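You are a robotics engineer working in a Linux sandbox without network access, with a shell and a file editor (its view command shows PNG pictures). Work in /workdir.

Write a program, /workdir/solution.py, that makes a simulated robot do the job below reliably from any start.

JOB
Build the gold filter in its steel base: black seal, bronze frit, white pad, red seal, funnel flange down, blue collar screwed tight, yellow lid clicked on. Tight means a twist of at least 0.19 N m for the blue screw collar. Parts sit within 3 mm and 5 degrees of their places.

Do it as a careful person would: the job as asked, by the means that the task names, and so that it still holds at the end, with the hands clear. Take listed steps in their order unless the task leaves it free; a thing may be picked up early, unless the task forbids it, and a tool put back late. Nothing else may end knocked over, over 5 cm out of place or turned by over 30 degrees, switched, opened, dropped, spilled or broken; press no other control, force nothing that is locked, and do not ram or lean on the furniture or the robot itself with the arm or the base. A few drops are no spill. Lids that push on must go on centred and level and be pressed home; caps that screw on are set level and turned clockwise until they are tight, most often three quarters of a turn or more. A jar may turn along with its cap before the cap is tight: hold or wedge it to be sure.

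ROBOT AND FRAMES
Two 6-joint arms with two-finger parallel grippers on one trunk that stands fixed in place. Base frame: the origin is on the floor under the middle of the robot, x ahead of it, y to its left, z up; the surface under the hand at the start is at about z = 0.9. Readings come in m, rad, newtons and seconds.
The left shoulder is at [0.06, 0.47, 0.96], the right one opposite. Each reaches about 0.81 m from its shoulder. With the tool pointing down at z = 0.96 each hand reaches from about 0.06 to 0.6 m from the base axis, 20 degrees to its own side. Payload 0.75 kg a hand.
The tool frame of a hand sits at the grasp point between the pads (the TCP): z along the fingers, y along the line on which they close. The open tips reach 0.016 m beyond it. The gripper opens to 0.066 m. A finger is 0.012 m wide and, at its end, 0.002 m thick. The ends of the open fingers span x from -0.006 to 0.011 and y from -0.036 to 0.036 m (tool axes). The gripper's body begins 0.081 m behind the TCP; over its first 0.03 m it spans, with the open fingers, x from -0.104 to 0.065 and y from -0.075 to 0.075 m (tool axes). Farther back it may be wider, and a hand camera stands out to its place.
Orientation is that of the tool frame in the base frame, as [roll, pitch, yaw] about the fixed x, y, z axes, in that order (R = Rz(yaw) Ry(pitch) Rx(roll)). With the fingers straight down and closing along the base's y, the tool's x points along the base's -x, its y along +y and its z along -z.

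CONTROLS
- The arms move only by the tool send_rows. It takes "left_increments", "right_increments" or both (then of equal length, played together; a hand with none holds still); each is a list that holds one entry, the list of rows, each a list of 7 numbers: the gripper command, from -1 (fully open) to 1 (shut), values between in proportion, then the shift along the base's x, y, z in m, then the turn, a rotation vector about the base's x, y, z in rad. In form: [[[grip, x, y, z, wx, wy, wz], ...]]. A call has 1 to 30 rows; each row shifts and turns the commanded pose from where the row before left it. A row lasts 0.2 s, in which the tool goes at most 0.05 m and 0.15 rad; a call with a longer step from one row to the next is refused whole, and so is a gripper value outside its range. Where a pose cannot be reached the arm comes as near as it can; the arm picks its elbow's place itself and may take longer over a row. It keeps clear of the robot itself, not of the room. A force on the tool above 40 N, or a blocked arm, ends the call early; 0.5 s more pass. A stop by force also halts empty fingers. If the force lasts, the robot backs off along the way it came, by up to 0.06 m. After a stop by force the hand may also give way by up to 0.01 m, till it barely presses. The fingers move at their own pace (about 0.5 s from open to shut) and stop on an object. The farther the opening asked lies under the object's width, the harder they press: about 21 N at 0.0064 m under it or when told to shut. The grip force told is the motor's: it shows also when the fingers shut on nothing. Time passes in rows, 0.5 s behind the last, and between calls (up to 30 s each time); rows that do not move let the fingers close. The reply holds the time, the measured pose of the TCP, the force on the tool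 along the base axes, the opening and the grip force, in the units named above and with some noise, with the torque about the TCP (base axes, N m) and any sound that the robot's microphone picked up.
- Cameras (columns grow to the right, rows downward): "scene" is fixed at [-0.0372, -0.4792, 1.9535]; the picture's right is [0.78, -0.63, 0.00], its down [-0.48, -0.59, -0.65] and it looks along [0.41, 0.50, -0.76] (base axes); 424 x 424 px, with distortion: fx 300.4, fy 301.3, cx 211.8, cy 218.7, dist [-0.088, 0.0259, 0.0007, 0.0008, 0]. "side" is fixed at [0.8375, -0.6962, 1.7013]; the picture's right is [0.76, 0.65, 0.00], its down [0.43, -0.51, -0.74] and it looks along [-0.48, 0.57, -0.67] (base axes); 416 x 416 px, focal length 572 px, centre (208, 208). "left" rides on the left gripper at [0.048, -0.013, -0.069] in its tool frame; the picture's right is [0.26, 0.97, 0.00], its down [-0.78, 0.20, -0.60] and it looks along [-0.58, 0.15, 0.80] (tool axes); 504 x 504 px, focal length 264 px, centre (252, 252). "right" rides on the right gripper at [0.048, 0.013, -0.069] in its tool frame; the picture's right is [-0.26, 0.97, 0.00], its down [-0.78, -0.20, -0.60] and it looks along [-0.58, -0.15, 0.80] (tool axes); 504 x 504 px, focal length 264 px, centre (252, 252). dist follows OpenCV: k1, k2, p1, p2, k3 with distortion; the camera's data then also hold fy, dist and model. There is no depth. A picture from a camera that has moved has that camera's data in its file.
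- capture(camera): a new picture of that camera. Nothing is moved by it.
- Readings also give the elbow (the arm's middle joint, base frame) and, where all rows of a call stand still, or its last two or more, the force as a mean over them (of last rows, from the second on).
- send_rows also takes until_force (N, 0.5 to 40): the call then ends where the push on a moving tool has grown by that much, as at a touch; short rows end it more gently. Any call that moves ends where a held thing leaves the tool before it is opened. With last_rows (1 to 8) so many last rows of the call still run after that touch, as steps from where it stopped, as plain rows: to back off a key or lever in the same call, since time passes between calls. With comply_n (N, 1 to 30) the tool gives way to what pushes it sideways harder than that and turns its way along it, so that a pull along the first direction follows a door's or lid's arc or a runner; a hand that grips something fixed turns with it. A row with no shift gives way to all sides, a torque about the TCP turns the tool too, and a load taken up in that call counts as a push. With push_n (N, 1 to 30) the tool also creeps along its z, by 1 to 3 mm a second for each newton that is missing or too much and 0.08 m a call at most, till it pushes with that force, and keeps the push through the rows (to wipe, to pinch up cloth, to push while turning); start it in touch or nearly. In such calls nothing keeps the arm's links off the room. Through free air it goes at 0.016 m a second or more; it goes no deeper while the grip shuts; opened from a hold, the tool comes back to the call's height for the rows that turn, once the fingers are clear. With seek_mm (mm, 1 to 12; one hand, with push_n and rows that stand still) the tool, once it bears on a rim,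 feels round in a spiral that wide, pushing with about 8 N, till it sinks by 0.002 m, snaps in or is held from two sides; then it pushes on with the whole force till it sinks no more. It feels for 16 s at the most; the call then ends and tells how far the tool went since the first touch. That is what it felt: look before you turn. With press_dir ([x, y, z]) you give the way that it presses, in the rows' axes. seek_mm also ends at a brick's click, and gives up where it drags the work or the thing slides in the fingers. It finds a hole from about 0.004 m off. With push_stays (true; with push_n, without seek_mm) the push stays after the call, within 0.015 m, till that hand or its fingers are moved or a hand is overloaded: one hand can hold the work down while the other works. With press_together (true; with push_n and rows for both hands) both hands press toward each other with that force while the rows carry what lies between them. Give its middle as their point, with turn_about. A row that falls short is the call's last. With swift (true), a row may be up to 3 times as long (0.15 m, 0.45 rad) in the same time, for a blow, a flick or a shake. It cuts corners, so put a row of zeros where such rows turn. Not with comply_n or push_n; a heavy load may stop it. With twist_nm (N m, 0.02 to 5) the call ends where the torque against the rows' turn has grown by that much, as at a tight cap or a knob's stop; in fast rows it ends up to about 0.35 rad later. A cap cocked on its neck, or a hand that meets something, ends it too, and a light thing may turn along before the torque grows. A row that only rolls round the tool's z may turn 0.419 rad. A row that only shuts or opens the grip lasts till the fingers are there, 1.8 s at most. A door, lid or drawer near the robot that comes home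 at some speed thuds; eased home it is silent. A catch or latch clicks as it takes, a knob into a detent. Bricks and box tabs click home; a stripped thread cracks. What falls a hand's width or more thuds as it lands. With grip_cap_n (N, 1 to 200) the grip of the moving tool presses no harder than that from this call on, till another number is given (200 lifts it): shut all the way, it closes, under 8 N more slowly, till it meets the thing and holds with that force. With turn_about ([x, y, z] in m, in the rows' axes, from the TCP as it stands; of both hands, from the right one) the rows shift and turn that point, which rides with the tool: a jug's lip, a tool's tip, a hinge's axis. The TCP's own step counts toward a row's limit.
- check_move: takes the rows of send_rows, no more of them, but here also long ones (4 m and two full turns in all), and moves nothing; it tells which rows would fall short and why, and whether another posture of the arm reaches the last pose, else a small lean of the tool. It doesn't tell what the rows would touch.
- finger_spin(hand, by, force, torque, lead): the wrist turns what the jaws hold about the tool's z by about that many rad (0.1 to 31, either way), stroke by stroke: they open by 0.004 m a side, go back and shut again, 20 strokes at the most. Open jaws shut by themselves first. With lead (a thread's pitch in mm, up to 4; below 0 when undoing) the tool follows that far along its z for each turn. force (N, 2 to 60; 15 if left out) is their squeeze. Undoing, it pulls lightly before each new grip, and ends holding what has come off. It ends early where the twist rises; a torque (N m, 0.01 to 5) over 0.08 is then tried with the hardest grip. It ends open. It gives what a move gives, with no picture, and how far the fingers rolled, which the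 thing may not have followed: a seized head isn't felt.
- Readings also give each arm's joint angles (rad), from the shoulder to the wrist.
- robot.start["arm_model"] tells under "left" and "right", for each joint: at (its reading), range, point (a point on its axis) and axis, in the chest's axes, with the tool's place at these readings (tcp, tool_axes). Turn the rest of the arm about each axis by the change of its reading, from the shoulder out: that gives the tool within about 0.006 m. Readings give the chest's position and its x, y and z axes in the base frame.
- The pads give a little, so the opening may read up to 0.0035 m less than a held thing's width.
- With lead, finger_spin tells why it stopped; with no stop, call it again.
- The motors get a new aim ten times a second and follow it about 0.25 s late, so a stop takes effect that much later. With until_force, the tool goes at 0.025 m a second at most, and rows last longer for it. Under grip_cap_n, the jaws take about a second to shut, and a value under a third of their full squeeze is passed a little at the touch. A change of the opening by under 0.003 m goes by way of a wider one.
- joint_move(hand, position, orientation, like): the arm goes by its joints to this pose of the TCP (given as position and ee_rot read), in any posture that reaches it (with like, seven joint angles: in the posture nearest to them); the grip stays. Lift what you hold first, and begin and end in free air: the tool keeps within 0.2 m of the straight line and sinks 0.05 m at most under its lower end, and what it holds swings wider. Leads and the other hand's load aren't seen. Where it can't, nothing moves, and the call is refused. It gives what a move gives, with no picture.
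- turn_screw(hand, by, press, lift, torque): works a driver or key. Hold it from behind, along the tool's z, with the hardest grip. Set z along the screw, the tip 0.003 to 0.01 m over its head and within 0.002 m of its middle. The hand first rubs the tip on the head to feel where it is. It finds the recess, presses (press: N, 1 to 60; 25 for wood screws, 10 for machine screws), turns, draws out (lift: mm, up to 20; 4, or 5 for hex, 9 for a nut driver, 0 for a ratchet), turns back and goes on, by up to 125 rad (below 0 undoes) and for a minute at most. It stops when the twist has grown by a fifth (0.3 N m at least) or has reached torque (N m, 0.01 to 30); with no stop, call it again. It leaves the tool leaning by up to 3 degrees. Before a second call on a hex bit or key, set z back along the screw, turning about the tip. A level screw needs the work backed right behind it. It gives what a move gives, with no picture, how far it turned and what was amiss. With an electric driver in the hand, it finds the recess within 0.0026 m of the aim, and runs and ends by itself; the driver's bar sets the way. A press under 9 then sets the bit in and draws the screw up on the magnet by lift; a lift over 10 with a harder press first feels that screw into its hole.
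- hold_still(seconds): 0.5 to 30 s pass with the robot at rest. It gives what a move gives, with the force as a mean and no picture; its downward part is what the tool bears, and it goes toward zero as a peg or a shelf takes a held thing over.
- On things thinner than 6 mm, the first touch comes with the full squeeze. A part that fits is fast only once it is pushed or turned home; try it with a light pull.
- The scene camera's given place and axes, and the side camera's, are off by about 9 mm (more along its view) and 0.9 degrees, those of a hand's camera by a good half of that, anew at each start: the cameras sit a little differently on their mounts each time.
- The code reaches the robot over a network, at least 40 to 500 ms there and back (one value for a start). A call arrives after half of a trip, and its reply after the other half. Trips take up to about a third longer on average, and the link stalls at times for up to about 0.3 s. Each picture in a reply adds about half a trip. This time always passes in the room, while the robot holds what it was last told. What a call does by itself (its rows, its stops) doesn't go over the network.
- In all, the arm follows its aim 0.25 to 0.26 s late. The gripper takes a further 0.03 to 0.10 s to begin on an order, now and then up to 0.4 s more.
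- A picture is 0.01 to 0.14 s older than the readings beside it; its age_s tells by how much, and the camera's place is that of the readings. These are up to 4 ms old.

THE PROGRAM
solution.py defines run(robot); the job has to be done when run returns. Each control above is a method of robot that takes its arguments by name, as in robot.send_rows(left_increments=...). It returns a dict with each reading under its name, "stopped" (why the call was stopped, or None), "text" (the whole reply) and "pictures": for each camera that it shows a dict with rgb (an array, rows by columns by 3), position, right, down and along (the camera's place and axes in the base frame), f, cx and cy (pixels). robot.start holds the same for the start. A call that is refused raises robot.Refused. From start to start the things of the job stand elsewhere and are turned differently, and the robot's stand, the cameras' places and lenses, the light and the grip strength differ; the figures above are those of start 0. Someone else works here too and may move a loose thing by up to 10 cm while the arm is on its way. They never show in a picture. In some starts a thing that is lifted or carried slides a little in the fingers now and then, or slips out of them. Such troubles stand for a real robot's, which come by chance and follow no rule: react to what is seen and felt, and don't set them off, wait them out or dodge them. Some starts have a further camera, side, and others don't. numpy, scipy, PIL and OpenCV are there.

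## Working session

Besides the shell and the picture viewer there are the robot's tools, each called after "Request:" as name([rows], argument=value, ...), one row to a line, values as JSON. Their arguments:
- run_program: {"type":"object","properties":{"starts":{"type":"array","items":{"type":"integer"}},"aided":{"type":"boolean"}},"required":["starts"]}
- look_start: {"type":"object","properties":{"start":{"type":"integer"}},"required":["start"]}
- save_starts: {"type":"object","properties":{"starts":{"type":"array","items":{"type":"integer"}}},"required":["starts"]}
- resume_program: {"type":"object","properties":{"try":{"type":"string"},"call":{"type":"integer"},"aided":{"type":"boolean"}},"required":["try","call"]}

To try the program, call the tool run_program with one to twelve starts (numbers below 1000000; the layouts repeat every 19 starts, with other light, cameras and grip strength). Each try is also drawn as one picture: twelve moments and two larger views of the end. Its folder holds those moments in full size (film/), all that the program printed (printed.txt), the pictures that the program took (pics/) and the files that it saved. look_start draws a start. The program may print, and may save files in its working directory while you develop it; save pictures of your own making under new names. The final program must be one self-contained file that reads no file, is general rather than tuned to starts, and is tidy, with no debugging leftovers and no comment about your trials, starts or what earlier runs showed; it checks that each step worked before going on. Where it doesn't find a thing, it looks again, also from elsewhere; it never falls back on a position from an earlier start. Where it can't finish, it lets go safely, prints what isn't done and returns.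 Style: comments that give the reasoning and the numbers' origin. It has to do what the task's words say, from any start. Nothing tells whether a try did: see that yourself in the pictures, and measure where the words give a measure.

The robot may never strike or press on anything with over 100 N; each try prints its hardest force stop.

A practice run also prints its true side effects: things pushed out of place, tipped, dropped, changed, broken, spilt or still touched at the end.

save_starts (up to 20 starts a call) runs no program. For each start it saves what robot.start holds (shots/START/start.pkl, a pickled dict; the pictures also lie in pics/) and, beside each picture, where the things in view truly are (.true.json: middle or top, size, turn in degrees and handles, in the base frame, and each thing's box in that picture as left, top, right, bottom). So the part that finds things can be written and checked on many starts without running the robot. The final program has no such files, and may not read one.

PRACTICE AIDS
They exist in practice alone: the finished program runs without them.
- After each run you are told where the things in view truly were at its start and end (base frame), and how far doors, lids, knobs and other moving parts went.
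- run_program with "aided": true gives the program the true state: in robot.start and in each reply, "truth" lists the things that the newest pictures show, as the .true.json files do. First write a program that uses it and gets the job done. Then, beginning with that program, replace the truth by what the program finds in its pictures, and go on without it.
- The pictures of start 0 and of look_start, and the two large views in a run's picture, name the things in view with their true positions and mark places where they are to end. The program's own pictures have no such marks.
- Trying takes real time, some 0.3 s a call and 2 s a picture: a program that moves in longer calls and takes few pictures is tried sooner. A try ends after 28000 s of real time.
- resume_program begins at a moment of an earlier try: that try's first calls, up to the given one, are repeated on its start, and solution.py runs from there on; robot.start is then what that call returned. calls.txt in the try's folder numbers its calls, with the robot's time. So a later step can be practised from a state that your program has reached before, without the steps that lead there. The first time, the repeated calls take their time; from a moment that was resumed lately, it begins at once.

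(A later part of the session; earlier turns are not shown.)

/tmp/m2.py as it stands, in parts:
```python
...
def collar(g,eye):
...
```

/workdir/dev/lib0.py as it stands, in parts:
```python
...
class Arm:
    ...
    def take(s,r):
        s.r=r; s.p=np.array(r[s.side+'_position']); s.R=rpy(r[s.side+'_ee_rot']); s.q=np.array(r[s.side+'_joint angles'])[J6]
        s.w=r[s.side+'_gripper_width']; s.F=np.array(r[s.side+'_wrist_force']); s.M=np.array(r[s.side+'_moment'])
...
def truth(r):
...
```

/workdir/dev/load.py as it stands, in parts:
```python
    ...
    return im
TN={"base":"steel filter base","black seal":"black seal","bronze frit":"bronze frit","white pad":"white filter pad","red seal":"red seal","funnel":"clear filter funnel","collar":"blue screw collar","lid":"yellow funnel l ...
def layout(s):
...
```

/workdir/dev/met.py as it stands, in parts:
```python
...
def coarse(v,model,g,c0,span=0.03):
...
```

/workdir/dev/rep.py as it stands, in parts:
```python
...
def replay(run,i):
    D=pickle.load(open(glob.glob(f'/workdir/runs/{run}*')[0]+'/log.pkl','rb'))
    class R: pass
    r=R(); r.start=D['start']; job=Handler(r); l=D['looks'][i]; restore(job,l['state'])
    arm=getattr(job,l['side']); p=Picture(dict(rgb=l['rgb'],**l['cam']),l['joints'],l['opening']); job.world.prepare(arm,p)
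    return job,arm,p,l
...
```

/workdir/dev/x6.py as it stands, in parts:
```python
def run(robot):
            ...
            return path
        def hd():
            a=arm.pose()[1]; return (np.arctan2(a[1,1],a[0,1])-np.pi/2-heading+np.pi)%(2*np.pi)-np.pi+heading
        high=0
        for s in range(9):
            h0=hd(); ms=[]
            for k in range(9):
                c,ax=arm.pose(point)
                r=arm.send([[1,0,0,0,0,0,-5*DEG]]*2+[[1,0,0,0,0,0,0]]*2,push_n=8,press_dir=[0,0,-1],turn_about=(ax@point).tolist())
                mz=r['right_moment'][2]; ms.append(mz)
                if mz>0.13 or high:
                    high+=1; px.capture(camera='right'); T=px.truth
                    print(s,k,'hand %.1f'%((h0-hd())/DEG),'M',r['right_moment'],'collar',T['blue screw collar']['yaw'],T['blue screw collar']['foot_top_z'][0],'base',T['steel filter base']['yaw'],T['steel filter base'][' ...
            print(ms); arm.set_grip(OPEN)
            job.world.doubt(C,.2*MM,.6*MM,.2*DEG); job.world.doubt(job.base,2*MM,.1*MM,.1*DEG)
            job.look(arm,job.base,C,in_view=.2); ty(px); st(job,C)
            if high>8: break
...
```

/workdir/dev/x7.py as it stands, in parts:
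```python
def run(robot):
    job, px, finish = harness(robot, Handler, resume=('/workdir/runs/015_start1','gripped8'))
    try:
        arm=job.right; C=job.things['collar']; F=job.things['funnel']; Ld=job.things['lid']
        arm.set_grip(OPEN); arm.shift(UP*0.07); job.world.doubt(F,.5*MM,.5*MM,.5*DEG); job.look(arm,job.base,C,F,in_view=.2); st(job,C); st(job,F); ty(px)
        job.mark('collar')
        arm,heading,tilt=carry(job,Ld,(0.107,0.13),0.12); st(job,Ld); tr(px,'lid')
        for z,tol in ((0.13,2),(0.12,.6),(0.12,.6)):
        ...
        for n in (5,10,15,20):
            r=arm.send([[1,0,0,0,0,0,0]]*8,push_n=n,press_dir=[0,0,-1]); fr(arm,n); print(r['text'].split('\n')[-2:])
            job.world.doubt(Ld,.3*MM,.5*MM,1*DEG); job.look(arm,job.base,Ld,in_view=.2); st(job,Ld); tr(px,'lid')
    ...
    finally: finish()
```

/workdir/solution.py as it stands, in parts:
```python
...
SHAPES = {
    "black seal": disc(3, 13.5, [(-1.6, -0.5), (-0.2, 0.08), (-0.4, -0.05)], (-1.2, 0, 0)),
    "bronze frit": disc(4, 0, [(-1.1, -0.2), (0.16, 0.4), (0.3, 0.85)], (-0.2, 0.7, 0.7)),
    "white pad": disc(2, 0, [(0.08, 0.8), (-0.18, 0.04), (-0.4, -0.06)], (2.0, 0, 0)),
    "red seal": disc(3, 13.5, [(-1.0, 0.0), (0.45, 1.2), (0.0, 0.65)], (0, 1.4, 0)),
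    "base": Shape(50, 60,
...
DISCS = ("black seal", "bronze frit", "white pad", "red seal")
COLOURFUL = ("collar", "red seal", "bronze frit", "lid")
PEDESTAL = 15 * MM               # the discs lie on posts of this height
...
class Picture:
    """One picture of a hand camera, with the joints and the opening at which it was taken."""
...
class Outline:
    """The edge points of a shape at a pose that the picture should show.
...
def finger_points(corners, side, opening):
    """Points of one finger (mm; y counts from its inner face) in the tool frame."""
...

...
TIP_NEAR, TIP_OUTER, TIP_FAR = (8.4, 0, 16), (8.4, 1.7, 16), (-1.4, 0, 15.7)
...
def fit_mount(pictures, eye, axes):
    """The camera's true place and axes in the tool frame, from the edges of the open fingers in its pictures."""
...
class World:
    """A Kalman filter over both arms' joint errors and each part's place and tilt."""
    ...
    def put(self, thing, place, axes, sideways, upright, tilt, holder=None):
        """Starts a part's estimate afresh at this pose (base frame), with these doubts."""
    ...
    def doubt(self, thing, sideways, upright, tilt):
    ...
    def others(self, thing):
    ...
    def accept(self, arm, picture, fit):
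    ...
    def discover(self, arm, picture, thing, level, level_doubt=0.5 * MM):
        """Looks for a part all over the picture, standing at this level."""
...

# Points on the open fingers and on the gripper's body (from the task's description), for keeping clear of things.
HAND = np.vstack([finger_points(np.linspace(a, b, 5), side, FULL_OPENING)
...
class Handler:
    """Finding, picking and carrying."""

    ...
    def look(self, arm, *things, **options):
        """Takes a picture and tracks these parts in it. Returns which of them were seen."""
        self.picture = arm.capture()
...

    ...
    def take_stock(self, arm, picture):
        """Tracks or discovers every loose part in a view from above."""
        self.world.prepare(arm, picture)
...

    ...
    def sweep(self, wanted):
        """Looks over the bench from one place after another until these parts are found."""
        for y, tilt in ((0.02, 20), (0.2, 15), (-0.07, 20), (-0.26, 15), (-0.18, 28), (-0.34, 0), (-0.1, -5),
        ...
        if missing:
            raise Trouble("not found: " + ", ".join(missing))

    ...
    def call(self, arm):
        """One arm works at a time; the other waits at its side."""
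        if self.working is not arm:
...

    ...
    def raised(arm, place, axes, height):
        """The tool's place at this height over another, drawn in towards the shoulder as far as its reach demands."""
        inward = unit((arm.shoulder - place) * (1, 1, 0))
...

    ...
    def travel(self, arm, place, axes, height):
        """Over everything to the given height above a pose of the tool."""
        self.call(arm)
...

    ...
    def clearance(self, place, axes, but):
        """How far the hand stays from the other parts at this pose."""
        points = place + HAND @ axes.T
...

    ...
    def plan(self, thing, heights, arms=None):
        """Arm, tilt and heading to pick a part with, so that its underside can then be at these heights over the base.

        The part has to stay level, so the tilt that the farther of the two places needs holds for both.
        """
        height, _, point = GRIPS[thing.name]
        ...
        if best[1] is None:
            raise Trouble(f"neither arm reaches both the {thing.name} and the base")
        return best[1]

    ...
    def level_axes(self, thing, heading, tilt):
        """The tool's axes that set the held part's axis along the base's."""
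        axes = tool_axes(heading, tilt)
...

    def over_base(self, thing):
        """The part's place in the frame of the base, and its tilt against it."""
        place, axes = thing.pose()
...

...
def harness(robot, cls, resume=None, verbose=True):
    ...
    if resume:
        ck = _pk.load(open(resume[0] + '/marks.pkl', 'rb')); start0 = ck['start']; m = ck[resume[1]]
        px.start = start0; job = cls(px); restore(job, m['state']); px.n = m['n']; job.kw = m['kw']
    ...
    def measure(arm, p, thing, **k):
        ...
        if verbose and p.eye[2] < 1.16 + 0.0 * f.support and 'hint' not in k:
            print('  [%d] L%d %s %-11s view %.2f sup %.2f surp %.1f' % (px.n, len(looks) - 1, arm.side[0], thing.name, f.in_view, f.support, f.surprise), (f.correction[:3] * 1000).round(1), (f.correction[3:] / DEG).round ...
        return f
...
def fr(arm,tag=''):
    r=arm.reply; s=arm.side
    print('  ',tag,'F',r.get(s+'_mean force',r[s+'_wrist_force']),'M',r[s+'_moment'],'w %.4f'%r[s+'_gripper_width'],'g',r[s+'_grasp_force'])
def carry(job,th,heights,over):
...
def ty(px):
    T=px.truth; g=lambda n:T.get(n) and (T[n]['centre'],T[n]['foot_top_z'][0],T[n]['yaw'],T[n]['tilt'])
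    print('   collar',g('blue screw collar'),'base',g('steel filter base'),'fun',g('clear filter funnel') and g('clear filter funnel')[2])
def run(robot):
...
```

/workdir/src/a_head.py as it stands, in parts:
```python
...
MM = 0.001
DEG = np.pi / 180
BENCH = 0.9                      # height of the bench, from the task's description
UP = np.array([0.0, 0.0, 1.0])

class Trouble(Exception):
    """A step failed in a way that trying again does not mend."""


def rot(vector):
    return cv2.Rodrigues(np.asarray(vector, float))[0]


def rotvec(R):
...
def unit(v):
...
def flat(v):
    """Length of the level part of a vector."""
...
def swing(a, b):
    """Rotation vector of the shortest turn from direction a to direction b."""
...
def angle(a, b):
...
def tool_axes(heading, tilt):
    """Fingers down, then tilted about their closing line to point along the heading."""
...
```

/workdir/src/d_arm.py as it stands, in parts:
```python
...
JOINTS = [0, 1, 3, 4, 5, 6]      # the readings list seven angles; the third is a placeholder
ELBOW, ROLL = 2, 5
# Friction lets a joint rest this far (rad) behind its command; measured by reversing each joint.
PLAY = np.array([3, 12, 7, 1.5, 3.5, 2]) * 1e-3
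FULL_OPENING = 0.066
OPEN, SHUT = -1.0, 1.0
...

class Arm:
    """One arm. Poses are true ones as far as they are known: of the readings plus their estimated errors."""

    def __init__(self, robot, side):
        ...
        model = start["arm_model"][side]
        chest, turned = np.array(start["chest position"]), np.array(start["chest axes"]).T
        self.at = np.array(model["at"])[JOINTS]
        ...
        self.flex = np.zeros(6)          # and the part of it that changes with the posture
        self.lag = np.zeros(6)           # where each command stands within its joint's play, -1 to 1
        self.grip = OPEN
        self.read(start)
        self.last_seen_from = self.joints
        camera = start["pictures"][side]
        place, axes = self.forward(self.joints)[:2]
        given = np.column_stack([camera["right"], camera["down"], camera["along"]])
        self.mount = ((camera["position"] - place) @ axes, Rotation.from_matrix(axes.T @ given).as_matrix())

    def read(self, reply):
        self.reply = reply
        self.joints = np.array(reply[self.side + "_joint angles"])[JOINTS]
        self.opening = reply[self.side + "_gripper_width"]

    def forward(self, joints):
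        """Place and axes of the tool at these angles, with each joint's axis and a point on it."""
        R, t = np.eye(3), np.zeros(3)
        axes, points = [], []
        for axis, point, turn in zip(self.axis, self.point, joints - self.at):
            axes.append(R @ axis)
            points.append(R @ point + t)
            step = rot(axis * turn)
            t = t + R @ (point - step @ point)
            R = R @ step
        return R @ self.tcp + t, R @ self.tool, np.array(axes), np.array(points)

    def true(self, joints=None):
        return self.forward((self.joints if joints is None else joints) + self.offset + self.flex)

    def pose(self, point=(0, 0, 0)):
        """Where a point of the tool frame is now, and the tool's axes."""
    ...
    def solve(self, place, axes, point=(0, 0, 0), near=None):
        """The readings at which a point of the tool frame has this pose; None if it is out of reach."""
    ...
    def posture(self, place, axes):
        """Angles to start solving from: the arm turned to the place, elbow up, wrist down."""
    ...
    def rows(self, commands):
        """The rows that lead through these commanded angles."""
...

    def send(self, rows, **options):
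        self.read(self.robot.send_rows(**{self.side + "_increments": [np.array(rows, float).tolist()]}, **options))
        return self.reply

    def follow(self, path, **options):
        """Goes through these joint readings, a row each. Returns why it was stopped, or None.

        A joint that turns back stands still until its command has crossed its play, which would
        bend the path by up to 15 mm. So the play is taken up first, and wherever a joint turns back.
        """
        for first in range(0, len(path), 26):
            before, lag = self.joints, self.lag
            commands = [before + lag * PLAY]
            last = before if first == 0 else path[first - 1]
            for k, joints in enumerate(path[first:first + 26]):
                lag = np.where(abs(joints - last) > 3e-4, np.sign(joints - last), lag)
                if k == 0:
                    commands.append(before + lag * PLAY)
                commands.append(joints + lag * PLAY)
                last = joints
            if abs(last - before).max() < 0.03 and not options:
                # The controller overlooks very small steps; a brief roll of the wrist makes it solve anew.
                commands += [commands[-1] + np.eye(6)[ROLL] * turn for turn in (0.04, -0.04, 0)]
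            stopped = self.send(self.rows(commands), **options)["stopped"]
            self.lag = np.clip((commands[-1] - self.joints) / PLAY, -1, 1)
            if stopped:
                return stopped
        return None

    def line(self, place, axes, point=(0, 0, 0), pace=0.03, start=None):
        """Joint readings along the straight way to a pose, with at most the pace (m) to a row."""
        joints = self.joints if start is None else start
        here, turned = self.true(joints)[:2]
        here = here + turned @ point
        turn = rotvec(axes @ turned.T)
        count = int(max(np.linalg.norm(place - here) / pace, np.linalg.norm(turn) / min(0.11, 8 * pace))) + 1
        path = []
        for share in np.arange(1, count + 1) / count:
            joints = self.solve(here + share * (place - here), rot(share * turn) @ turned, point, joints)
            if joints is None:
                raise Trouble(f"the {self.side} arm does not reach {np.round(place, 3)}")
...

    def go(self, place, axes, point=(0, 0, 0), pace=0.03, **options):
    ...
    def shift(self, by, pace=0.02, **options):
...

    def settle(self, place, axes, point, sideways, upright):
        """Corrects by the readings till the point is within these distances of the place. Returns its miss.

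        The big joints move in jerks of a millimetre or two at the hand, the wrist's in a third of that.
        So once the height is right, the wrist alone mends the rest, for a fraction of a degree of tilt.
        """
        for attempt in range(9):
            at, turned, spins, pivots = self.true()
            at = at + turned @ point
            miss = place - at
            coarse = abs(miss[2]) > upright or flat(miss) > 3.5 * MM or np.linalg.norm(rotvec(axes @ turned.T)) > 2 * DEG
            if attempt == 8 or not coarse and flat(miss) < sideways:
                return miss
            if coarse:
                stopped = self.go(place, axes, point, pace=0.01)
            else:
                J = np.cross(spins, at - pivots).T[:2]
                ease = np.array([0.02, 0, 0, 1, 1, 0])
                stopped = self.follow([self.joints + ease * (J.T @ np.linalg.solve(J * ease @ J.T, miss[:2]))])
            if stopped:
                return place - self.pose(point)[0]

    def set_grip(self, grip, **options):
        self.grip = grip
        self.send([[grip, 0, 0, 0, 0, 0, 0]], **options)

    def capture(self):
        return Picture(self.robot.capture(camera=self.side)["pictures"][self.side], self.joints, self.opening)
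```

```bash
cd /workdir && python - <<'E'
s=open('src/a_head.py').read()
s=s.replace('''class Trouble(Exception):
    """A step failed in a way that trying again does not mend."""
''','''class Trouble(Exception):
    """A step failed in a way that trying again does not mend."""


class Setback(Exception):
    """A step failed, but the part can be looked for and the step begun anew."""
''')
open('src/a_head.py','w').write(s)

s=open('src/d_arm.py').read()
s=s.replace("PLAY = np.array([3, 12, 7, 1.5, 3.5, 2]) * 1e-3","PLAY = np.array([1.5, 11, 6, 1.5, 1.5, 2]) * 1e-3")
a=s.index("        self.lag = np.zeros(6)"); b=s.index("    def forward(")
s=s[:a]+'''        self.grip = OPEN
        self.width = None                # of the part in the fingers
        self.heard = []
        self.read(start)
        self.command = self.last_seen_from = self.joints
        self.mount = self.given_mount = self.mount_in(start["pictures"][side])

    def read(self, reply):
        self.reply = reply
        self.joints = np.array(reply[self.side + "_joint angles"])[JOINTS]
        self.match(np.array(reply[self.side + "_position"]),
                   Rotation.from_euler("xyz", reply[self.side + "_ee_rot"]).as_matrix())
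        self.opening = reply[self.side + "_gripper_width"]
        self.heard += [line for line in reply["text"].splitlines() if line.startswith("heard")]

    def match(self, place, axes):
        """Brings the angles in line with a pose of the tool, which is told with more digits than they are."""
        at, turned, spins, pivots = self.forward(self.joints)
        lever = 0.1                      # a radian counts as much as this many metres
        J = np.hstack([np.cross(spins, at - pivots), lever * spins]).T
        miss = np.r_[place - at, lever * rotvec(axes @ turned.T)]
        self.joints = self.joints + np.linalg.solve(J.T @ J + 0.02 ** 2 * np.eye(6), J.T @ miss)

    def mount_in(self, data):
        """The camera's place and axes in the tool frame, going by a picture's data and the present readings."""
        place, axes = self.forward(self.joints)[:2]
        return (data["position"] - place) @ axes, axes.T @ camera_axes(data)

'''+s[b:]
s=s.replace('''class Arm:''','''def camera_axes(data):
    return Rotation.from_matrix(np.column_stack([data["right"], data["down"], data["along"]])).as_matrix()


class Arm:''')
a=s.index("    def send(");b=s.index("    def line(")
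s=s[:a]+'''    def send(self, rows, **options):
        """Plays these rows. Returns whether they ran to their end; a stop that was not asked for is a setback."""
        self.read(self.robot.send_rows(**{self.side + "_increments": [np.array(rows, float).tolist()]}, **options))
        stopped = self.reply["stopped"]
        if stopped:
            self.command = self.joints
        if self.width is not None and not self.holds(self.width):
            self.width = None
            raise Setback("it slipped out of the fingers")
        if stopped and not options:
            raise Setback(stopped)
        return not stopped

    def holds(self, width):
        # The pads give by up to 3.5 mm.
        return -5 * MM < self.opening - width < 2.5 * MM

    def follow(self, path, **options):
        """Goes through these joint readings, a row each. Returns whether it got to their end.

        A joint that turns back stands still until its command has crossed its play, which would
        bend the path by up to 15 mm. So the play is taken up first, and wherever a joint turns back.
        """
        for first in range(0, len(path), 26):
            before = self.joints
            lag = np.clip((self.command - before) / PLAY, -1, 1)
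            commands = [before + lag * PLAY]
            last = before if first == 0 else path[first - 1]
            for k, joints in enumerate(path[first:first + 26]):
                lag = np.where(abs(joints - last) > 3e-4, np.sign(joints - last), lag)
                if k == 0:
                    commands.append(before + lag * PLAY)
                commands.append(joints + lag * PLAY)
                last = joints
            self.command = commands[-1]
            if abs(last - before).max() < 0.03 and not options:
                # The controller overlooks very small steps; a brief roll of the wrist makes it solve anew.
                commands += [self.command + np.eye(6)[ROLL] * turn for turn in (0.04, -0.04, 0)]
            if not self.send(self.rows(commands), **options):
                return False
        return True

'''+s[b:]
a=s.index("    def settle(")
s=s[:a]+'''    def settle(self, place, axes, point, sideways, upright):
        """Corrects by the readings till the point is within these distances of the place.

        The big joints move in jerks of a millimetre or two at the hand, the wrist's in a third of that.
        So once the height is right, the wrist alone mends the rest, for a fraction of a degree of tilt.
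        """
        for _ in range(6):
            at, turned, spins, pivots = self.true()
            at = at + turned @ point
            miss = place - at
            if abs(miss[2]) > upright or flat(miss) > 3.5 * MM or np.linalg.norm(rotvec(axes @ turned.T)) > 2 * DEG:
                self.go(place, axes, point, pace=0.01)
            elif flat(miss) > sideways:
                J = np.cross(spins, at - pivots).T[:2]
                ease = np.array([0.02, 0, 0, 1, 1, 0])
                self.follow([self.joints + 0.8 * ease * (J.T @ np.linalg.solve(J * ease @ J.T, miss[:2]))])
            else:
                return

    def press(self, force, rows=8, **options):
        """Lets the tool sink until it presses down with this force."""
        self.send([[self.grip, 0, 0, 0, 0, 0, 0]] * rows, push_n=force, press_dir=[0, 0, -1], **options)

    def set_grip(self, grip, **options):
        self.grip, self.width = grip, None
        self.send([[grip, 0, 0, 0, 0, 0, 0]], **options)

    def capture(self, at_rest=False):
        """A picture. The joints creep on after a move, so their readings are renewed from the camera's place."""
        if at_rest:
            self.read(self.robot.hold_still(seconds=1.5))
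        data = self.robot.capture(camera=self.side)["pictures"][self.side]
        if at_rest:
            self.given_mount = self.mount_in(data)
        axes = camera_axes(data) @ self.given_mount[1].T
        self.match(data["position"] - axes @ self.given_mount[0], axes)
        return Picture(data, self.joints, self.opening)

'''
open('src/d_arm.py','w').write(s)
E
cat > src/f_job.py <<'E'

# ---------------------------------------------------------------- finding, picking and carrying

RIM, WELL_FLOOR = 60 * MM, 44 * MM           # heights on the base
SEARCH_ORDER = COLOURFUL + ("black seal", "base", "white pad", "funnel")     # the surest first
TRAVEL = BENCH + 0.19            # the tool crosses the bench at this height: 6 cm over the finished filter

# For each part: the height at which it is gripped, its width there, the point of the tool that goes there,
# and the squeeze (N). The discs are taken by the very tips, which cannot follow them into the well.
GRIPS = {name: (SHAPES[name].height / 2, 37 * MM, np.array([4.5, 0, 13]) * MM, 8) for name in DISCS}
GRIPS["funnel"] = (42 * MM, 40 * MM, np.array([3.5, 0, 10]) * MM, 15)
GRIPS["collar"] = (10 * MM, 57 * MM, np.array([3.5, 0, 11]) * MM, 15)
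GRIPS["lid"] = (7 * MM, 47 * MM, np.array([3.5, 0, 12]) * MM, 15)

# Points on the open fingers, the gripper's body (from the task's description) and the wrist, to keep clear of things.
HAND = np.vstack([finger_points(np.linspace(a, b, 5), side, FULL_OPENING)
                  for side in (1, -1) for a, b in ((TIP_OUTER, (26, 40, -55)), (TIP_FAR, (-30, 38, -62)))]
                 + [[(x, y, z) for x in np.linspace(-0.104, 0.065, 7) for y in np.linspace(-0.075, 0.075, 7)]
                    for z in (-0.081, -0.111)]
                 + [[(x, y, z) for x in (-0.045, 0, 0.045) for y in (-0.04, 0, 0.04)] for z in (-0.15, -0.19)])


class Handler:
    """Finding, picking and carrying."""

    def __init__(self, robot):
        self.robot = robot
        self.right, self.left = Arm(robot, "right"), Arm(robot, "left")
        self.arms = [self.right, self.left]
        self.world = World(self.arms)
        self.things = self.world.things
        self.base = self.things["base"]
        self.arm = None                  # the one at work
        self.picture = None              # its latest

    # -- looking

    def look(self, *things, **options):
        """Takes a picture and tracks these parts in it. Returns which of them were seen."""
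        self.picture = self.arm.capture()
        self.world.prepare(self.arm, self.picture)
        return [self.track(thing, **options) for thing in things]

    def track(self, thing, **options):
        return self.world.track(self.arm, self.picture, thing, **options)

    @staticmethod
    def level(thing):
        return BENCH + (PEDESTAL if thing.name in DISCS else 0)

    def take_stock(self, picture):
        """Tracks or discovers every loose part in a view from above."""
        self.picture = picture
        self.world.prepare(self.arm, picture)
        for name in SEARCH_ORDER:
            thing = self.things[name]
            if thing.holder is None and not (thing.known and self.track(thing, in_view=0.7)):
                self.world.discover(self.arm, picture, thing, self.level(thing))

    def view_from(self, y, tilt):
        self.call(self.left if y > 0 else self.right)
        self.rise()
        self.arm.go(np.array([0.33, y, BENCH + 0.21]), tool_axes(0, tilt * DEG))

    def survey(self):
        for y in (-0.16, 0.1):
            self.view_from(y, 10)
            arm = self.arm
            picture = arm.capture(at_rest=True)
            first = Picture(self.robot.start["pictures"][arm.side], arm.last_seen_from, picture.opening)
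            arm.mount = fit_mount([picture, first], *arm.given_mount)
            self.take_stock(first)
            self.take_stock(picture)
        self.sweep(list(self.things.values()))

    def sweep(self, wanted):
        """Looks over the bench from one place after another until these parts are found."""
        for y, tilt in ((0.02, 20), (0.2, 15), (-0.07, 20), (-0.26, 15), (-0.18, 28), (-0.34, 0), (-0.1, -5),
                        (0.1, -5), (0.12, 28), (0.26, 5)):
            if all(thing.known for thing in wanted):
                return
            self.view_from(y, tilt)
            self.take_stock(self.arm.capture())
        missing = [thing.name for thing in wanted if not thing.known]
        if missing:
            raise Trouble("not found: " + ", ".join(missing))

    def find_again(self, thing):
        """A part is not where it was: look round from above that place, then over the whole bench."""
        thing.known, thing.holder = False, None
        self.rise()
        self.look()
        if not self.world.discover(self.arm, self.picture, thing, self.level(thing) - 4 * MM, 8 * MM):
            self.sweep([thing])

    # -- getting about

    def park(self):
        place = np.array([0.24, 0.38 if self.arm is self.left else -0.38, BENCH + 0.24])
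        self.rise()
        self.arm.go(place, tool_axes(self.arm.heading(place), 0), pace=0.04)

    def call(self, arm):
        """One arm works at a time; the other waits at its side."""
        if self.arm is not arm:
            self.arm = self.left if arm is self.right else self.right
            self.park()
            self.arm = arm

    def raised(self, place, axes, height):
        """The tool's place at this height over another, drawn in towards the shoulder as far as its reach demands."""
        inward = unit((self.arm.shoulder - place) * (1, 1, 0))
        for back in np.arange(0, 0.2, 0.01):
            above = np.r_[place[:2], max(height, place[2])] + inward * back
            joints = self.arm.solve(above, axes, near=self.arm.posture(above, axes))
            if joints is not None and joints[ELBOW] > 0.5:
                return above
        raise Trouble(f"the {self.arm.side} arm cannot get above {np.round(place, 3)}")

    def rise(self):
        place, axes = self.arm.pose()
        if place[2] < TRAVEL - 0.02:
            self.through([(self.raised(place, axes, height), axes) for height in (min(place[2] + 0.04, TRAVEL), TRAVEL)])

    def through(self, stops):
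        path = []
        for stop in stops:
            path += self.arm.line(*stop, start=path[-1] if path else None)
        self.arm.follow(path)

    def travel(self, place, axes, height):
        """Over everything to the given height above a pose of the tool."""
        goal = self.raised(place, axes, height)
        here, turned = self.arm.pose()
        stops = [(goal, axes)]
        if flat(goal - here) > 0.04:
            stops = [(self.raised(here, turned, TRAVEL), turned), (self.raised(place, axes, TRAVEL), axes)] + stops
        self.through(stops)

    # -- planning a grip

    def assembly(self):
        return [thing for thing in self.things.values() if self.base in (thing, thing.holder)]

    def clearance(self, place, axes, but):
        """How far the hand stays from the other parts at this pose."""
        points = place + HAND @ axes.T
        least = 1.0
        for thing in self.things.values():
            if thing.known and thing not in but:
                at = thing.pose()[0]
                # The base's spout stands out to 72 mm, in a direction that is not tracked.
                for radius, top in ([(0.072, 0.018), (0.05, 0.028), (0.024, RIM)] if thing is self.base
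                                    else [(thing.shape.radius, thing.shape.height)]):
                    beside, over = np.linalg.norm((points - at)[:, :2], axis=1) - radius, points[:, 2] - at[2] - top
                    least = min(least, np.maximum(beside, over).min())
        return least

    def strain(self, arm, places, axes, point, but):
        """What speaks against bringing a point of the tool to these places, which lie over one another."""
        postures = [arm.solve(place, axes, point, arm.posture(place, axes)) for place in places]
        bend = min(0 if joints is None else joints[ELBOW] for joints in postures)
        # An elbow bent by 0.55 rad has 2 cm of reach in hand; under 0.85 rad, fine moves grow coarse.
        if bend < 0.55:
            return np.inf
        return 1.5 * max(0, 0.85 - bend) + 100 * max(0, 0.015 - self.clearance(places[0] - axes @ point, axes, but))

    def best_heading(self, arm, places, tilt, point, but):
        """(cost, heading) for bringing a point of the tool to these places."""
        best = (np.inf, None)
        for swerve in np.array([0, 15, -15, 30, -30, 50, -50, 75, -75]) * DEG:
            if abs(swerve) / 4 < best[0]:
                heading = arm.heading(places[0]) + swerve
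                cost = abs(swerve) / 4 + self.strain(arm, places, tool_axes(heading, tilt), point, but)
                if cost < best[0]:
                    best = (cost, heading)
        return best

    def heading_at_base(self, arm, thing, tilt, heights):
        height, _, point, _ = GRIPS[thing.name]
        places = [self.base.pose((0, 0, z + height))[0] for z in heights]
        return self.best_heading(arm, places, tilt, point, self.assembly() + [thing])

    def plan(self, thing, heights):
        """Arm, tilt and heading to pick a part with, so that its underside can then be at these heights over the base.

        The part has to stay level, so the tilt that the farther of the two places needs holds for both.
        """
        height, _, point, _ = GRIPS[thing.name]
        source = thing.pose((0, 0, height))[0]
        best = (np.inf, None)
        for arm in self.arms:
            for tilt in np.arange(0, 53, 4) * DEG:
                cost = tilt + 2 * tilt ** 2 + (arm is not self.arm) * 0.05
                if cost < best[0]:
                    cost += self.heading_at_base(arm, thing, tilt, heights)[0]
                if cost < best[0]:
                    extra, heading = self.best_heading(arm, [source, source + UP * 0.03], tilt, point, [thing])
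                    if cost + extra < best[0]:
                        best = (cost + extra, (arm, tilt, heading))
        if best[1] is None:
            raise Trouble(f"neither arm reaches both the {thing.name} and the base")
        return best[1]

    # -- picking

    def pick(self, thing, heights):
        """Takes a part up. Returns the hand's tilt."""
        height, width, point, squeeze = GRIPS[thing.name]
        arm, tilt, heading = self.plan(thing, heights)
        axes = tool_axes(heading, tilt)
        top = UP * (thing.shape.height - height)

        def target():
            if not self.look(thing)[0]:
                raise Setback("it is not where it was")
            return thing.pose((0, 0, height))[0]

        self.call(arm)
        arm.grip = OPEN
        place = thing.pose((0, 0, height))[0]
        self.travel(place - axes @ point, axes, place[2] + 0.08)
        self.world.doubt(thing, 1 * MM, 0.3 * MM, 0.2 * DEG)
        arm.go(target() + top + UP * 0.02, axes, point, pace=0.02)
        place = target()
        arm.settle(place + top + UP * 0.012, axes, point, 1.5 * MM, 5 * MM)
        arm.go(place, axes, point, pace=0.008)
        for _ in range(4):
            place = target()
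            miss = place - arm.pose(point)[0]
            if flat(miss) < 1.2 * MM and abs(miss[2]) < (1.0 if thing.name in DISCS else 2.0) * MM:
                break
            arm.settle(place, axes, point, 1.0 * MM, 0.9 * MM)
        arm.set_grip(SHUT, grip_cap_n=squeeze)
        if not arm.holds(width):
            raise Setback("the fingers missed it")
        arm.width = width
        # The fingers draw the part into their middle.
        at, turned = arm.pose()
        drawn = turned[:, 1] * ((place - at) @ turned[:, 1])
        self.world.put(thing, thing.place - drawn, thing.axes, 1 * MM, 1 * MM, 3 * DEG, arm)
        arm.shift(UP * 0.025, pace=0.008)
        self.look()
        self.check_hold(thing)
        return tilt

    def check_hold(self, thing):
        """Finds the part in the fingers, in the latest picture. It may have slid or pivoted between the pads."""
        self.world.doubt(thing, 0.15 * MM, 0.15 * MM, 0.4 * DEG)
        fit = self.world.measure(self.arm, self.picture, thing)
        if fit.support > 0.7 and fit.surprise < 4:
            self.world.accept(self.arm, self.picture, fit)
            return
        self.world.doubt(thing, 3 * MM, 3 * MM, 10 * DEG)
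        pivot = thing.axes[1, :2]
        if not self.track(thing, tilts=[pivot * turn * DEG for turn in (0, 8, -8, 16, -16)]):
            raise Setback("it is not seen in the fingers")

E
cat > src/g_steps.py <<'E'

# ---------------------------------------------------------------- the steps

# Heights of each part's underside over the bench when it is in place. The four discs make a stack of 12 mm
# on the well's floor; the funnel's spigot stands on that; the collar's ledge closes on the flange.
SEATS = dict(zip(DISCS, WELL_FLOOR + np.cumsum([0] + [SHAPES[name].height for name in DISCS])))
SEATS.update({"funnel": 56 * MM, "collar": 50 * MM, "lid": 108 * MM})
FUNNEL_TOP = 116 * MM
THREAD_TOP = 54 * MM             # where the collar rests before it is turned: two turns of 2 mm over its seat
TIGHT = 0.19                     # N m, from the task
TWIST_FRICTION = 0.11            # N m: the most that the wrist reads while the collar turns freely


class Job(Handler):
    """The seven parts, in their order."""

    def over_base(self, thing):
        """The part's place in the frame of the base, and its tilt against it."""
        place, axes = thing.pose()
        return (place - self.base.place) @ self.base.axes, angle(axes[:, 2], self.base.axes[:, 2])

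    def height(self, thing):
        return self.over_base(thing)[0][2]

    def look_at_work(self, held=None):
        """Tracks the base, the tall parts on it and the part in the hand."""
        standing = [thing for thing in self.assembly() if thing.name not in DISCS]
        seen = self.look(*standing, in_view=0.12)
        if held is not None:
            self.check_hold(held)
        return any(seen)

    def level_axes(self, thing, heading, tilt):
        """The tool's axes that set the held part's axis along the base's."""
        axes = tool_axes(heading, tilt)
        return rot(swing(axes @ thing.axes[:, 2], self.base.axes[:, 2])) @ axes

    def fetch(self, thing, lowest, entry):
        """Picks a part and holds it 2 cm over the height at which it enters. Returns the hand's heading and tilt."""
        heights = (lowest, entry + 0.02)
        tilt = self.pick(thing, heights)
        heading = self.heading_at_base(self.arm, thing, tilt, heights)[1]
        axes = self.level_axes(thing, heading, tilt)
        above = self.base.pose((0, 0, entry + 0.04))[0] - axes @ thing.place
        self.travel(above, axes, above[2])
        self.world.doubt(self.base, 1 * MM, 0.2 * MM, 0.1 * DEG)
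        if not self.look_at_work(thing):
            raise Trouble("the base is not where it was")
        self.hover(thing, (heading, tilt), self.base, entry + 0.017, 3 * MM, 5 * MM)
        return heading, tilt

    def hover(self, thing, stance, guide, height, sideways, upright):
        """Holds the part at this height on the axis of the guide (base or funnel), as checked in a picture."""
        def target():
            return guide.pose((0, 0, height - (0 if guide is self.base else self.height(guide))))[0]

        for _ in range(5):
            self.arm.settle(target(), self.level_axes(thing, *stance), thing.place, 0.8 * sideways, 0.8 * upright)
            if not self.look_at_work(thing):
                raise Trouble("the base is not where it was")
            miss = target() - thing.pose()[0]
            if flat(miss) < sideways and abs(miss[2]) < upright:
                return

    def let_go(self, thing, height):
        """Leaves the part on the base, where it is now expected at this height."""
        self.arm.set_grip(OPEN)
        self.world.put(thing, *self.base.pose((0, 0, height)), 0.7 * MM, 1.5 * MM, 1.5 * DEG, self.base)

    def sink(self, thing, depth, rows):
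        """Lets the held part sink below this height under a light push, feeling for the way where it catches."""
        for options in ({}, {"seek_mm": 2.5}, {"seek_mm": 4}):
            self.arm.press(8 if options else 5, rows, **options)
            self.world.doubt(thing, 0.3 * MM, 0.5 * MM, 1 * DEG)
            self.look_at_work(thing)
            if self.height(thing) < depth:
                return True
        return False

    # -- discs

    def put_disc(self, thing):
        stance = self.fetch(thing, RIM, RIM + 4 * MM)
        self.drop(thing, stance)

    def drop(self, thing, stance):
        arm = self.arm
        corners = np.vstack([finger_points([TIP_NEAR, TIP_FAR], side, arm.opening) for side in (1, -1)])
        overhang = max(0, -((corners - thing.place) @ thing.axes[:, 2]).min())
        self.hover(thing, stance, self.base, RIM + overhang + 2.5 * MM, 0.9 * MM, 1.8 * MM)
        self.let_go(thing, SEATS[thing.name])
        arm.shift(UP * 0.015 - arm.pose()[1][:, 2] * 0.04)
        self.look(self.base, thing)

    # -- funnel

    def put_funnel(self, thing):
        stance = self.fetch(thing, SEATS["funnel"], RIM)
        for _ in range(3):
            self.hover(thing, stance, self.base, RIM + 5 * MM, 0.9 * MM, 2 * MM)
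            if self.sink(thing, RIM - 0.5 * MM, 8):
                break
        else:
            raise Trouble("the funnel does not go into the well")
        self.let_go(thing, SEATS["funnel"])
        self.arm.shift(UP * 0.03, pace=0.01)
        self.look_at_work()

    # -- collar

    def put_collar(self, thing):
        funnel = self.things["funnel"]
        stance = self.fetch(thing, THREAD_TOP, FUNNEL_TOP)
        for _ in range(3):
            # The skirt has 3.7 mm of play round the tube, but the ledge, 16 mm higher up, only 0.5 mm.
            self.hover(thing, stance, funnel, FUNNEL_TOP + 6 * MM, 1.5 * MM, 3 * MM)
            self.hover(thing, stance, funnel, FUNNEL_TOP - 9 * MM, 0.7 * MM, 3 * MM)
            if self.sink(thing, FUNNEL_TOP - 19 * MM, 5):
                break
        else:
            raise Trouble("the collar does not go over the funnel")
        self.hover(thing, stance, self.base, RIM + 7 * MM, 0.8 * MM, 4 * MM)
        if not self.sink(thing, THREAD_TOP + 4.5 * MM, 8):
            raise Trouble("the collar does not go over the neck")
        self.screw(thing, *stance)

    def stroke_range(self, centre, point):
        """The least tilt at which the hand can swing widely round the collar, and the ends of that swing."""
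        arm, middle = self.arm, self.arm.heading(centre)
        for tilt in np.arange(0, 49, 4) * DEG:
            for half in np.array([45, 40, 35, 30]) * DEG:
                if all(np.isfinite(self.strain(arm, [centre], tool_axes(middle + end, tilt), point, self.assembly()))
                       for end in (half, -half)):
                    return tilt, middle + half, middle - half
        raise Trouble("the collar is out of reach for turning")

    def arc(self, turn, centre, point):
        """Joint readings that turn the hand about the base's axis, with a point of the tool at this centre."""
        axes, path = self.arm.pose()[1], []
        for share in np.linspace(0, 1, int(abs(turn) / 0.1) + 2)[1:]:
            path += self.arm.line(centre, rot(self.base.axes[:, 2] * turn * share) @ axes, point,
                                  start=path[-1] if path else None)[-1:]
        return path

    def facing(self):
        """The hand's heading, from its closing line."""
        across = self.arm.pose()[1][:, 1]
        return np.arctan2(-across[0], across[1])

    def screw(self, collar, heading, tilt):
        arm = self.arm
        height, width, point, squeeze = GRIPS["collar"]
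        pressing = {"push_n": 8, "press_dir": [0, 0, -1]}
        centre = collar.pose((0, 0, height))[0]
        tilt, first, last = self.stroke_range(centre, point)
        turned, firm = 0.0, 0
        for _ in range(24):
            at, axes = arm.pose()
            middle = (collar.pose((0, 0, height))[0] - at) @ axes if collar.holder is arm else point
            start = self.facing()
            while firm < 3 and self.facing() > last + 5 * DEG:
                if not firm and arm.follow(self.arc(last - self.facing(), arm.pose(middle)[0], middle),
                                           twist_nm=0.3, **pressing):
                    break
                for _ in range(3):
                    arm.send([[SHUT, 0, 0, 0, 0, 0, -3 * DEG]] * 2 + [[SHUT, 0, 0, 0, 0, 0, 0]] * 2,
                             turn_about=(arm.pose()[1] @ middle).tolist(), **pressing)
                    twist = arm.reply[arm.side + "_moment"][2]
                    firm += twist > TIGHT + TWIST_FRICTION
                    print("   twist", twist, round((turned + start - self.facing()) / DEG))
                    if firm >= 3:
                        break
            turned += start - self.facing()
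            self.let_go(collar, max(THREAD_TOP - turned / np.pi * MM, SEATS["collar"]))
            self.world.doubt(self.base, 2 * MM, 0.1 * MM, 0.1 * DEG)
            self.look_at_work()
            if firm >= 3:
                arm.shift(UP * 0.03, pace=0.01)
                return
            centre = collar.pose((0, 0, height))[0]
            arm.follow(self.arc(first - self.facing(), centre, point))
            self.look_at_work()
            arm.settle(collar.pose((0, 0, height))[0], tool_axes(first, tilt), point, 1.0 * MM, 2 * MM)
            arm.set_grip(SHUT, grip_cap_n=squeeze)
        raise Trouble("the collar does not get tight")

    # -- lid

    def put_lid(self, thing):
        funnel = self.things["funnel"]
        stance = self.fetch(thing, SEATS["lid"], FUNNEL_TOP)
        self.arm.heard.clear()
        for _ in range(3):
            self.hover(thing, stance, funnel, FUNNEL_TOP + 5 * MM, 0.7 * MM, 2 * MM)
            if self.sink(thing, FUNNEL_TOP - 2.5 * MM, 8):
                break
        else:
            raise Trouble("the lid does not go onto the funnel")
        for force in (12, 15, 18):
            if not self.clicked():
                self.arm.press(force)
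        if not self.clicked():
            raise Trouble("no click")
        self.let_go(thing, SEATS["lid"])
        self.arm.shift(UP * 0.02, pace=0.01)
        self.look_at_work()

    def clicked(self):
        return any("snap" in line or "click" in line for line in self.arm.heard)

    # -- all of it

    def install(self, thing):
        step = {"funnel": self.put_funnel, "collar": self.put_collar, "lid": self.put_lid}.get(thing.name, self.put_disc)
        for _ in range(6):
            try:
                step(thing)
                return
            except Setback as setback:
                print(f"{thing.name}: {setback}; trying again")
                self.arm.set_grip(OPEN)
                self.find_again(thing)
        raise Trouble(f"the {thing.name} could not be put in place")

    def finish(self):
        self.arm.set_grip(OPEN)
        self.park()


def run(robot):
    job = Job(robot)
    waiting = list(SEATS)
    try:
        job.survey()
        while waiting:
            job.install(job.things[waiting[0]])
            waiting.pop(0)
    except Trouble as trouble:
        print(f"Stopped: {trouble}. Not done: {', '.join(waiting)}.")
    job.finish()
E
cat > dev/tail.py <<'E'

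# ================================================================ development harness
import pickle as _pk, os as _os, sys as _sys, time as _time, traceback as _tb
np.set_printoptions(precision=3, suppress=True, linewidth=200)
TN={"base":"steel filter base","black seal":"black seal","bronze frit":"bronze frit","white pad":"white filter pad","red seal":"red seal","funnel":"clear filter funnel","collar":"blue screw collar","lid":"yellow funnel lid"}
_DETAIL=[]
def detail(*a): _DETAIL.append(' '.join(map(str,a)))
_print=print
def print(*a,**k):
    detail(*a); _print(*a,**k)
class Proxy:
    def __init__(s, robot, first=0):
        s.robot, s.start, s.n, s.log, s.truth, s.clock = robot, robot.start, first, [], {}, 0
    def __getattr__(s, name):
        def f(**k):
            r = getattr(s.robot, name)(**k); s.n += 1
            if r.get('truth'): s.truth = {t['name']: t for t in r['truth']}
            if name != 'capture':
                s.clock = r.get('clock')
                s.log.append((s.n, name, k, {a: b for a, b in r.items() if a not in ('pictures', 'truth')}))
                L = r['text'].split('\n'); i = max(j for j, l in enumerate(L) if l.startswith('chest axes'))
                side = 'left' if 'left_increments' in k else 'right'
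                detail('   [%d]' % s.n, name, side[0], len(k.get(side + '_increments', [[]])[0]), {a: b for a, b in k.items() if 'incr' not in a and a not in ('press_dir', 'turn_about')} or '', 'p', r[side + '_position'], 'F', r[side + '_wrist_force'], 'Mz', r[side + '_moment'][2], 'w', r[side + '_gripper_width'], *L[i + 1:])
            return r
        return f
def snapshot(job):
    w = job.world
    return dict(P=w.P.copy(), working=job.arm and job.arm.side,
        arms={a.side: {k: (list(v) if isinstance(v, list) else v) for k, v in vars(a).items() if k not in ('robot',)} | {'reply': None} for a in job.arms},
        things={n: {k: (v.copy() if isinstance(v, np.ndarray) else v) for k, v in vars(t).items() if k not in ('shape',)} | dict(holder=None if t.holder is None else getattr(t.holder, 'side', 'base')) for n, t in w.things.items()},
        extra={k: v for k, v in vars(job).items() if isinstance(v, (int, float, str, bool, dict, set)) and k != 'things'})
def restore(job, s):
    job.world.P = s['P'].copy(); A = {a.side: a for a in job.arms}; A['base'] = job.base; A[None] = None
    job.arm = A[s['working']]; vars(job).update(s['extra'])
    for k, v in s['arms'].items(): vars(A[k]).update(v)
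    for n, t in s['things'].items(): vars(job.things[n]).update(t, holder=A[t['holder']])
def true_place(truth, name):
    t = truth.get(TN[name])
    if not t: return None
    c = np.array(t['centre'], float)
    if name == 'base': y = np.radians(t['yaw']); c[:2] -= 0.011 * np.array([-np.sin(y), np.cos(y)])
    return c
def harness(robot, cls, resume=None):
    px = Proxy(robot)
    if resume:
        ck = _pk.load(open('/workdir/runs/' + resume[0] + '/marks.pkl', 'rb')); start0 = ck['start']; m = ck[resume[1]]
        px.start = start0; job = cls(px); restore(job, m['state']); px.n = m['n']; job.kw = m['kw']
    else: start0 = robot.start; job = cls(px)
    marks = {'start': start0}; looks = []
    def mark(name, **kw):
        while name in marks: name += '+'
        marks[name] = dict(n=px.n, state=snapshot(job), kw=kw); detail('MARK', repr(name), 'call', px.n, 't', px.clock, kw)
    job.mark = mark
    W = job.world; prep, meas = W.prepare, W.measure
    def prepare(arm, p):
        looks.append(dict(n=px.n, side=arm.side, jpg=cv2.imencode('.png', p.raw['rgb'])[1], cam={k: p.raw[k] for k in ('f', 'cx', 'cy')}, joints=p.joints, opening=p.opening, state=snapshot(job), fits=[], truth=px.truth))
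        prep(arm, p)
    def measure(arm, p, thing, **k):
        f = meas(arm, p, thing, **k)
        if f.in_view > 0:
            L = Outline(p, thing.shape, f.place, f.axes, W.others(thing))
            looks[-1]['fits'].append(dict(name=thing.name, pixels=L.pixels, groups=L.groups, support=f.support, in_view=f.in_view, surprise=f.surprise, corr=f.correction, place=f.place, axes=f.axes, eye=p.eye, cam=p.axes))
        extra = ''
        if thing.holder is not None and job.base.known:
            o, t = job.over_base(thing); extra = 'over %s %.1f' % ((o * 1000).round(1), t / DEG)
        t = px.truth.get(TN[thing.name]); b = true_place(px.truth, 'base')
        if t and thing.holder is not None and b is not None: extra += ' TRUE %s tilt %s' % (((true_place(px.truth, thing.name) - b + UP * (0.03 - thing.shape.height / 2)) * 1000).round(0), t['tilt'])
        elif t: extra += ' TRUE %s yaw %s tilt %s' % (t['centre'], t['yaw'], t['tilt'])
        detail('  [%d] L%d %s %-11s view %.2f sup %.2f surp %.1f' % (px.n, len(looks) - 1, arm.side[0], thing.name, f.in_view, f.support, f.surprise), (f.correction[:3] * 1000).round(1), (f.correction[3:] / DEG).round(1), extra)
        return f
    W.prepare, W.measure = prepare, measure
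    init = Picture.__init__
    def pinit(s, data, *a): init(s, data, *a); s.raw = data
    Picture.__init__ = pinit
    def wrap(name, before=None, after=None):
        fn = getattr(job, name)
        def g(*a, **k):
            if before: before(*a)
            r = fn(*a, **k)
            if after: after(r, *a)
            return r
        setattr(job, name, g)
    wrap('install', lambda t: mark(t.name))
    wrap('fetch', None, lambda r, t, *a: mark('above ' + t.name, stance=r))
    wrap('screw', lambda t, *a: mark('screw', args=a))
    wrap('plan', None, lambda r, t, *a: detail('PLAN', t.name, r[0].side, 'tilt', round(r[1] / DEG), 'heading', round(r[2] / DEG)))
    wrap('let_go', lambda t, *a: detail('LET GO', t.name, (job.over_base(t)[0] * 1000).round(1), round(job.over_base(t)[1] / DEG, 1)))
    def finish():
        Picture.__init__ = init
        _pk.dump(marks, open('marks.pkl', 'wb')); _pk.dump(dict(looks=looks, calls=px.log, start=start0), open('log.pkl', 'wb'))
        open('detail.txt', 'w').write('\n'.join(_DETAIL) + '\n')
    return job, px, finish
def guarded(robot, body, resume=None):
    job, px, finish = harness(robot, Job, resume); t = _time.process_time()
    try: body(job, px)
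    except Exception: print(_tb.format_exc()[-700:])
    finally: print('cpu %.0f' % (_time.process_time() - t)); finish()
def rest(job, first):
    names = list(SEATS)
    for n in names[names.index(first):]: job.install(job.things[n])
    job.finish()
E
cat > build.py <<'E'
import sys,glob
s=''.join(open(f).read() for f in sorted(glob.glob('/workdir/src/[a-y]_*.py')))
if len(sys.argv)>1: s+=open('/workdir/dev/tail.py').read()+open(sys.argv[1]).read()
open('/workdir/solution.py','w').write(s.rstrip('\n')+'\n'); compile(s,'solution.py','exec')
E
cat > dev/all.py <<'E'
_run = run
def run(robot):
    def body(job, px):
        cls = globals()['Job']; globals()['Job'] = lambda r: job
        try: _run(px)
        finally: globals()['Job'] = cls
    guarded(robot, body)
E
sed -i "s/l\['rgb'\]/cv2.imdecode(l['jpg'],1)/g" tools/show.py dev/rep.py dev/geo.py
python build.py dev/all.py
```

```text
(no output)
```

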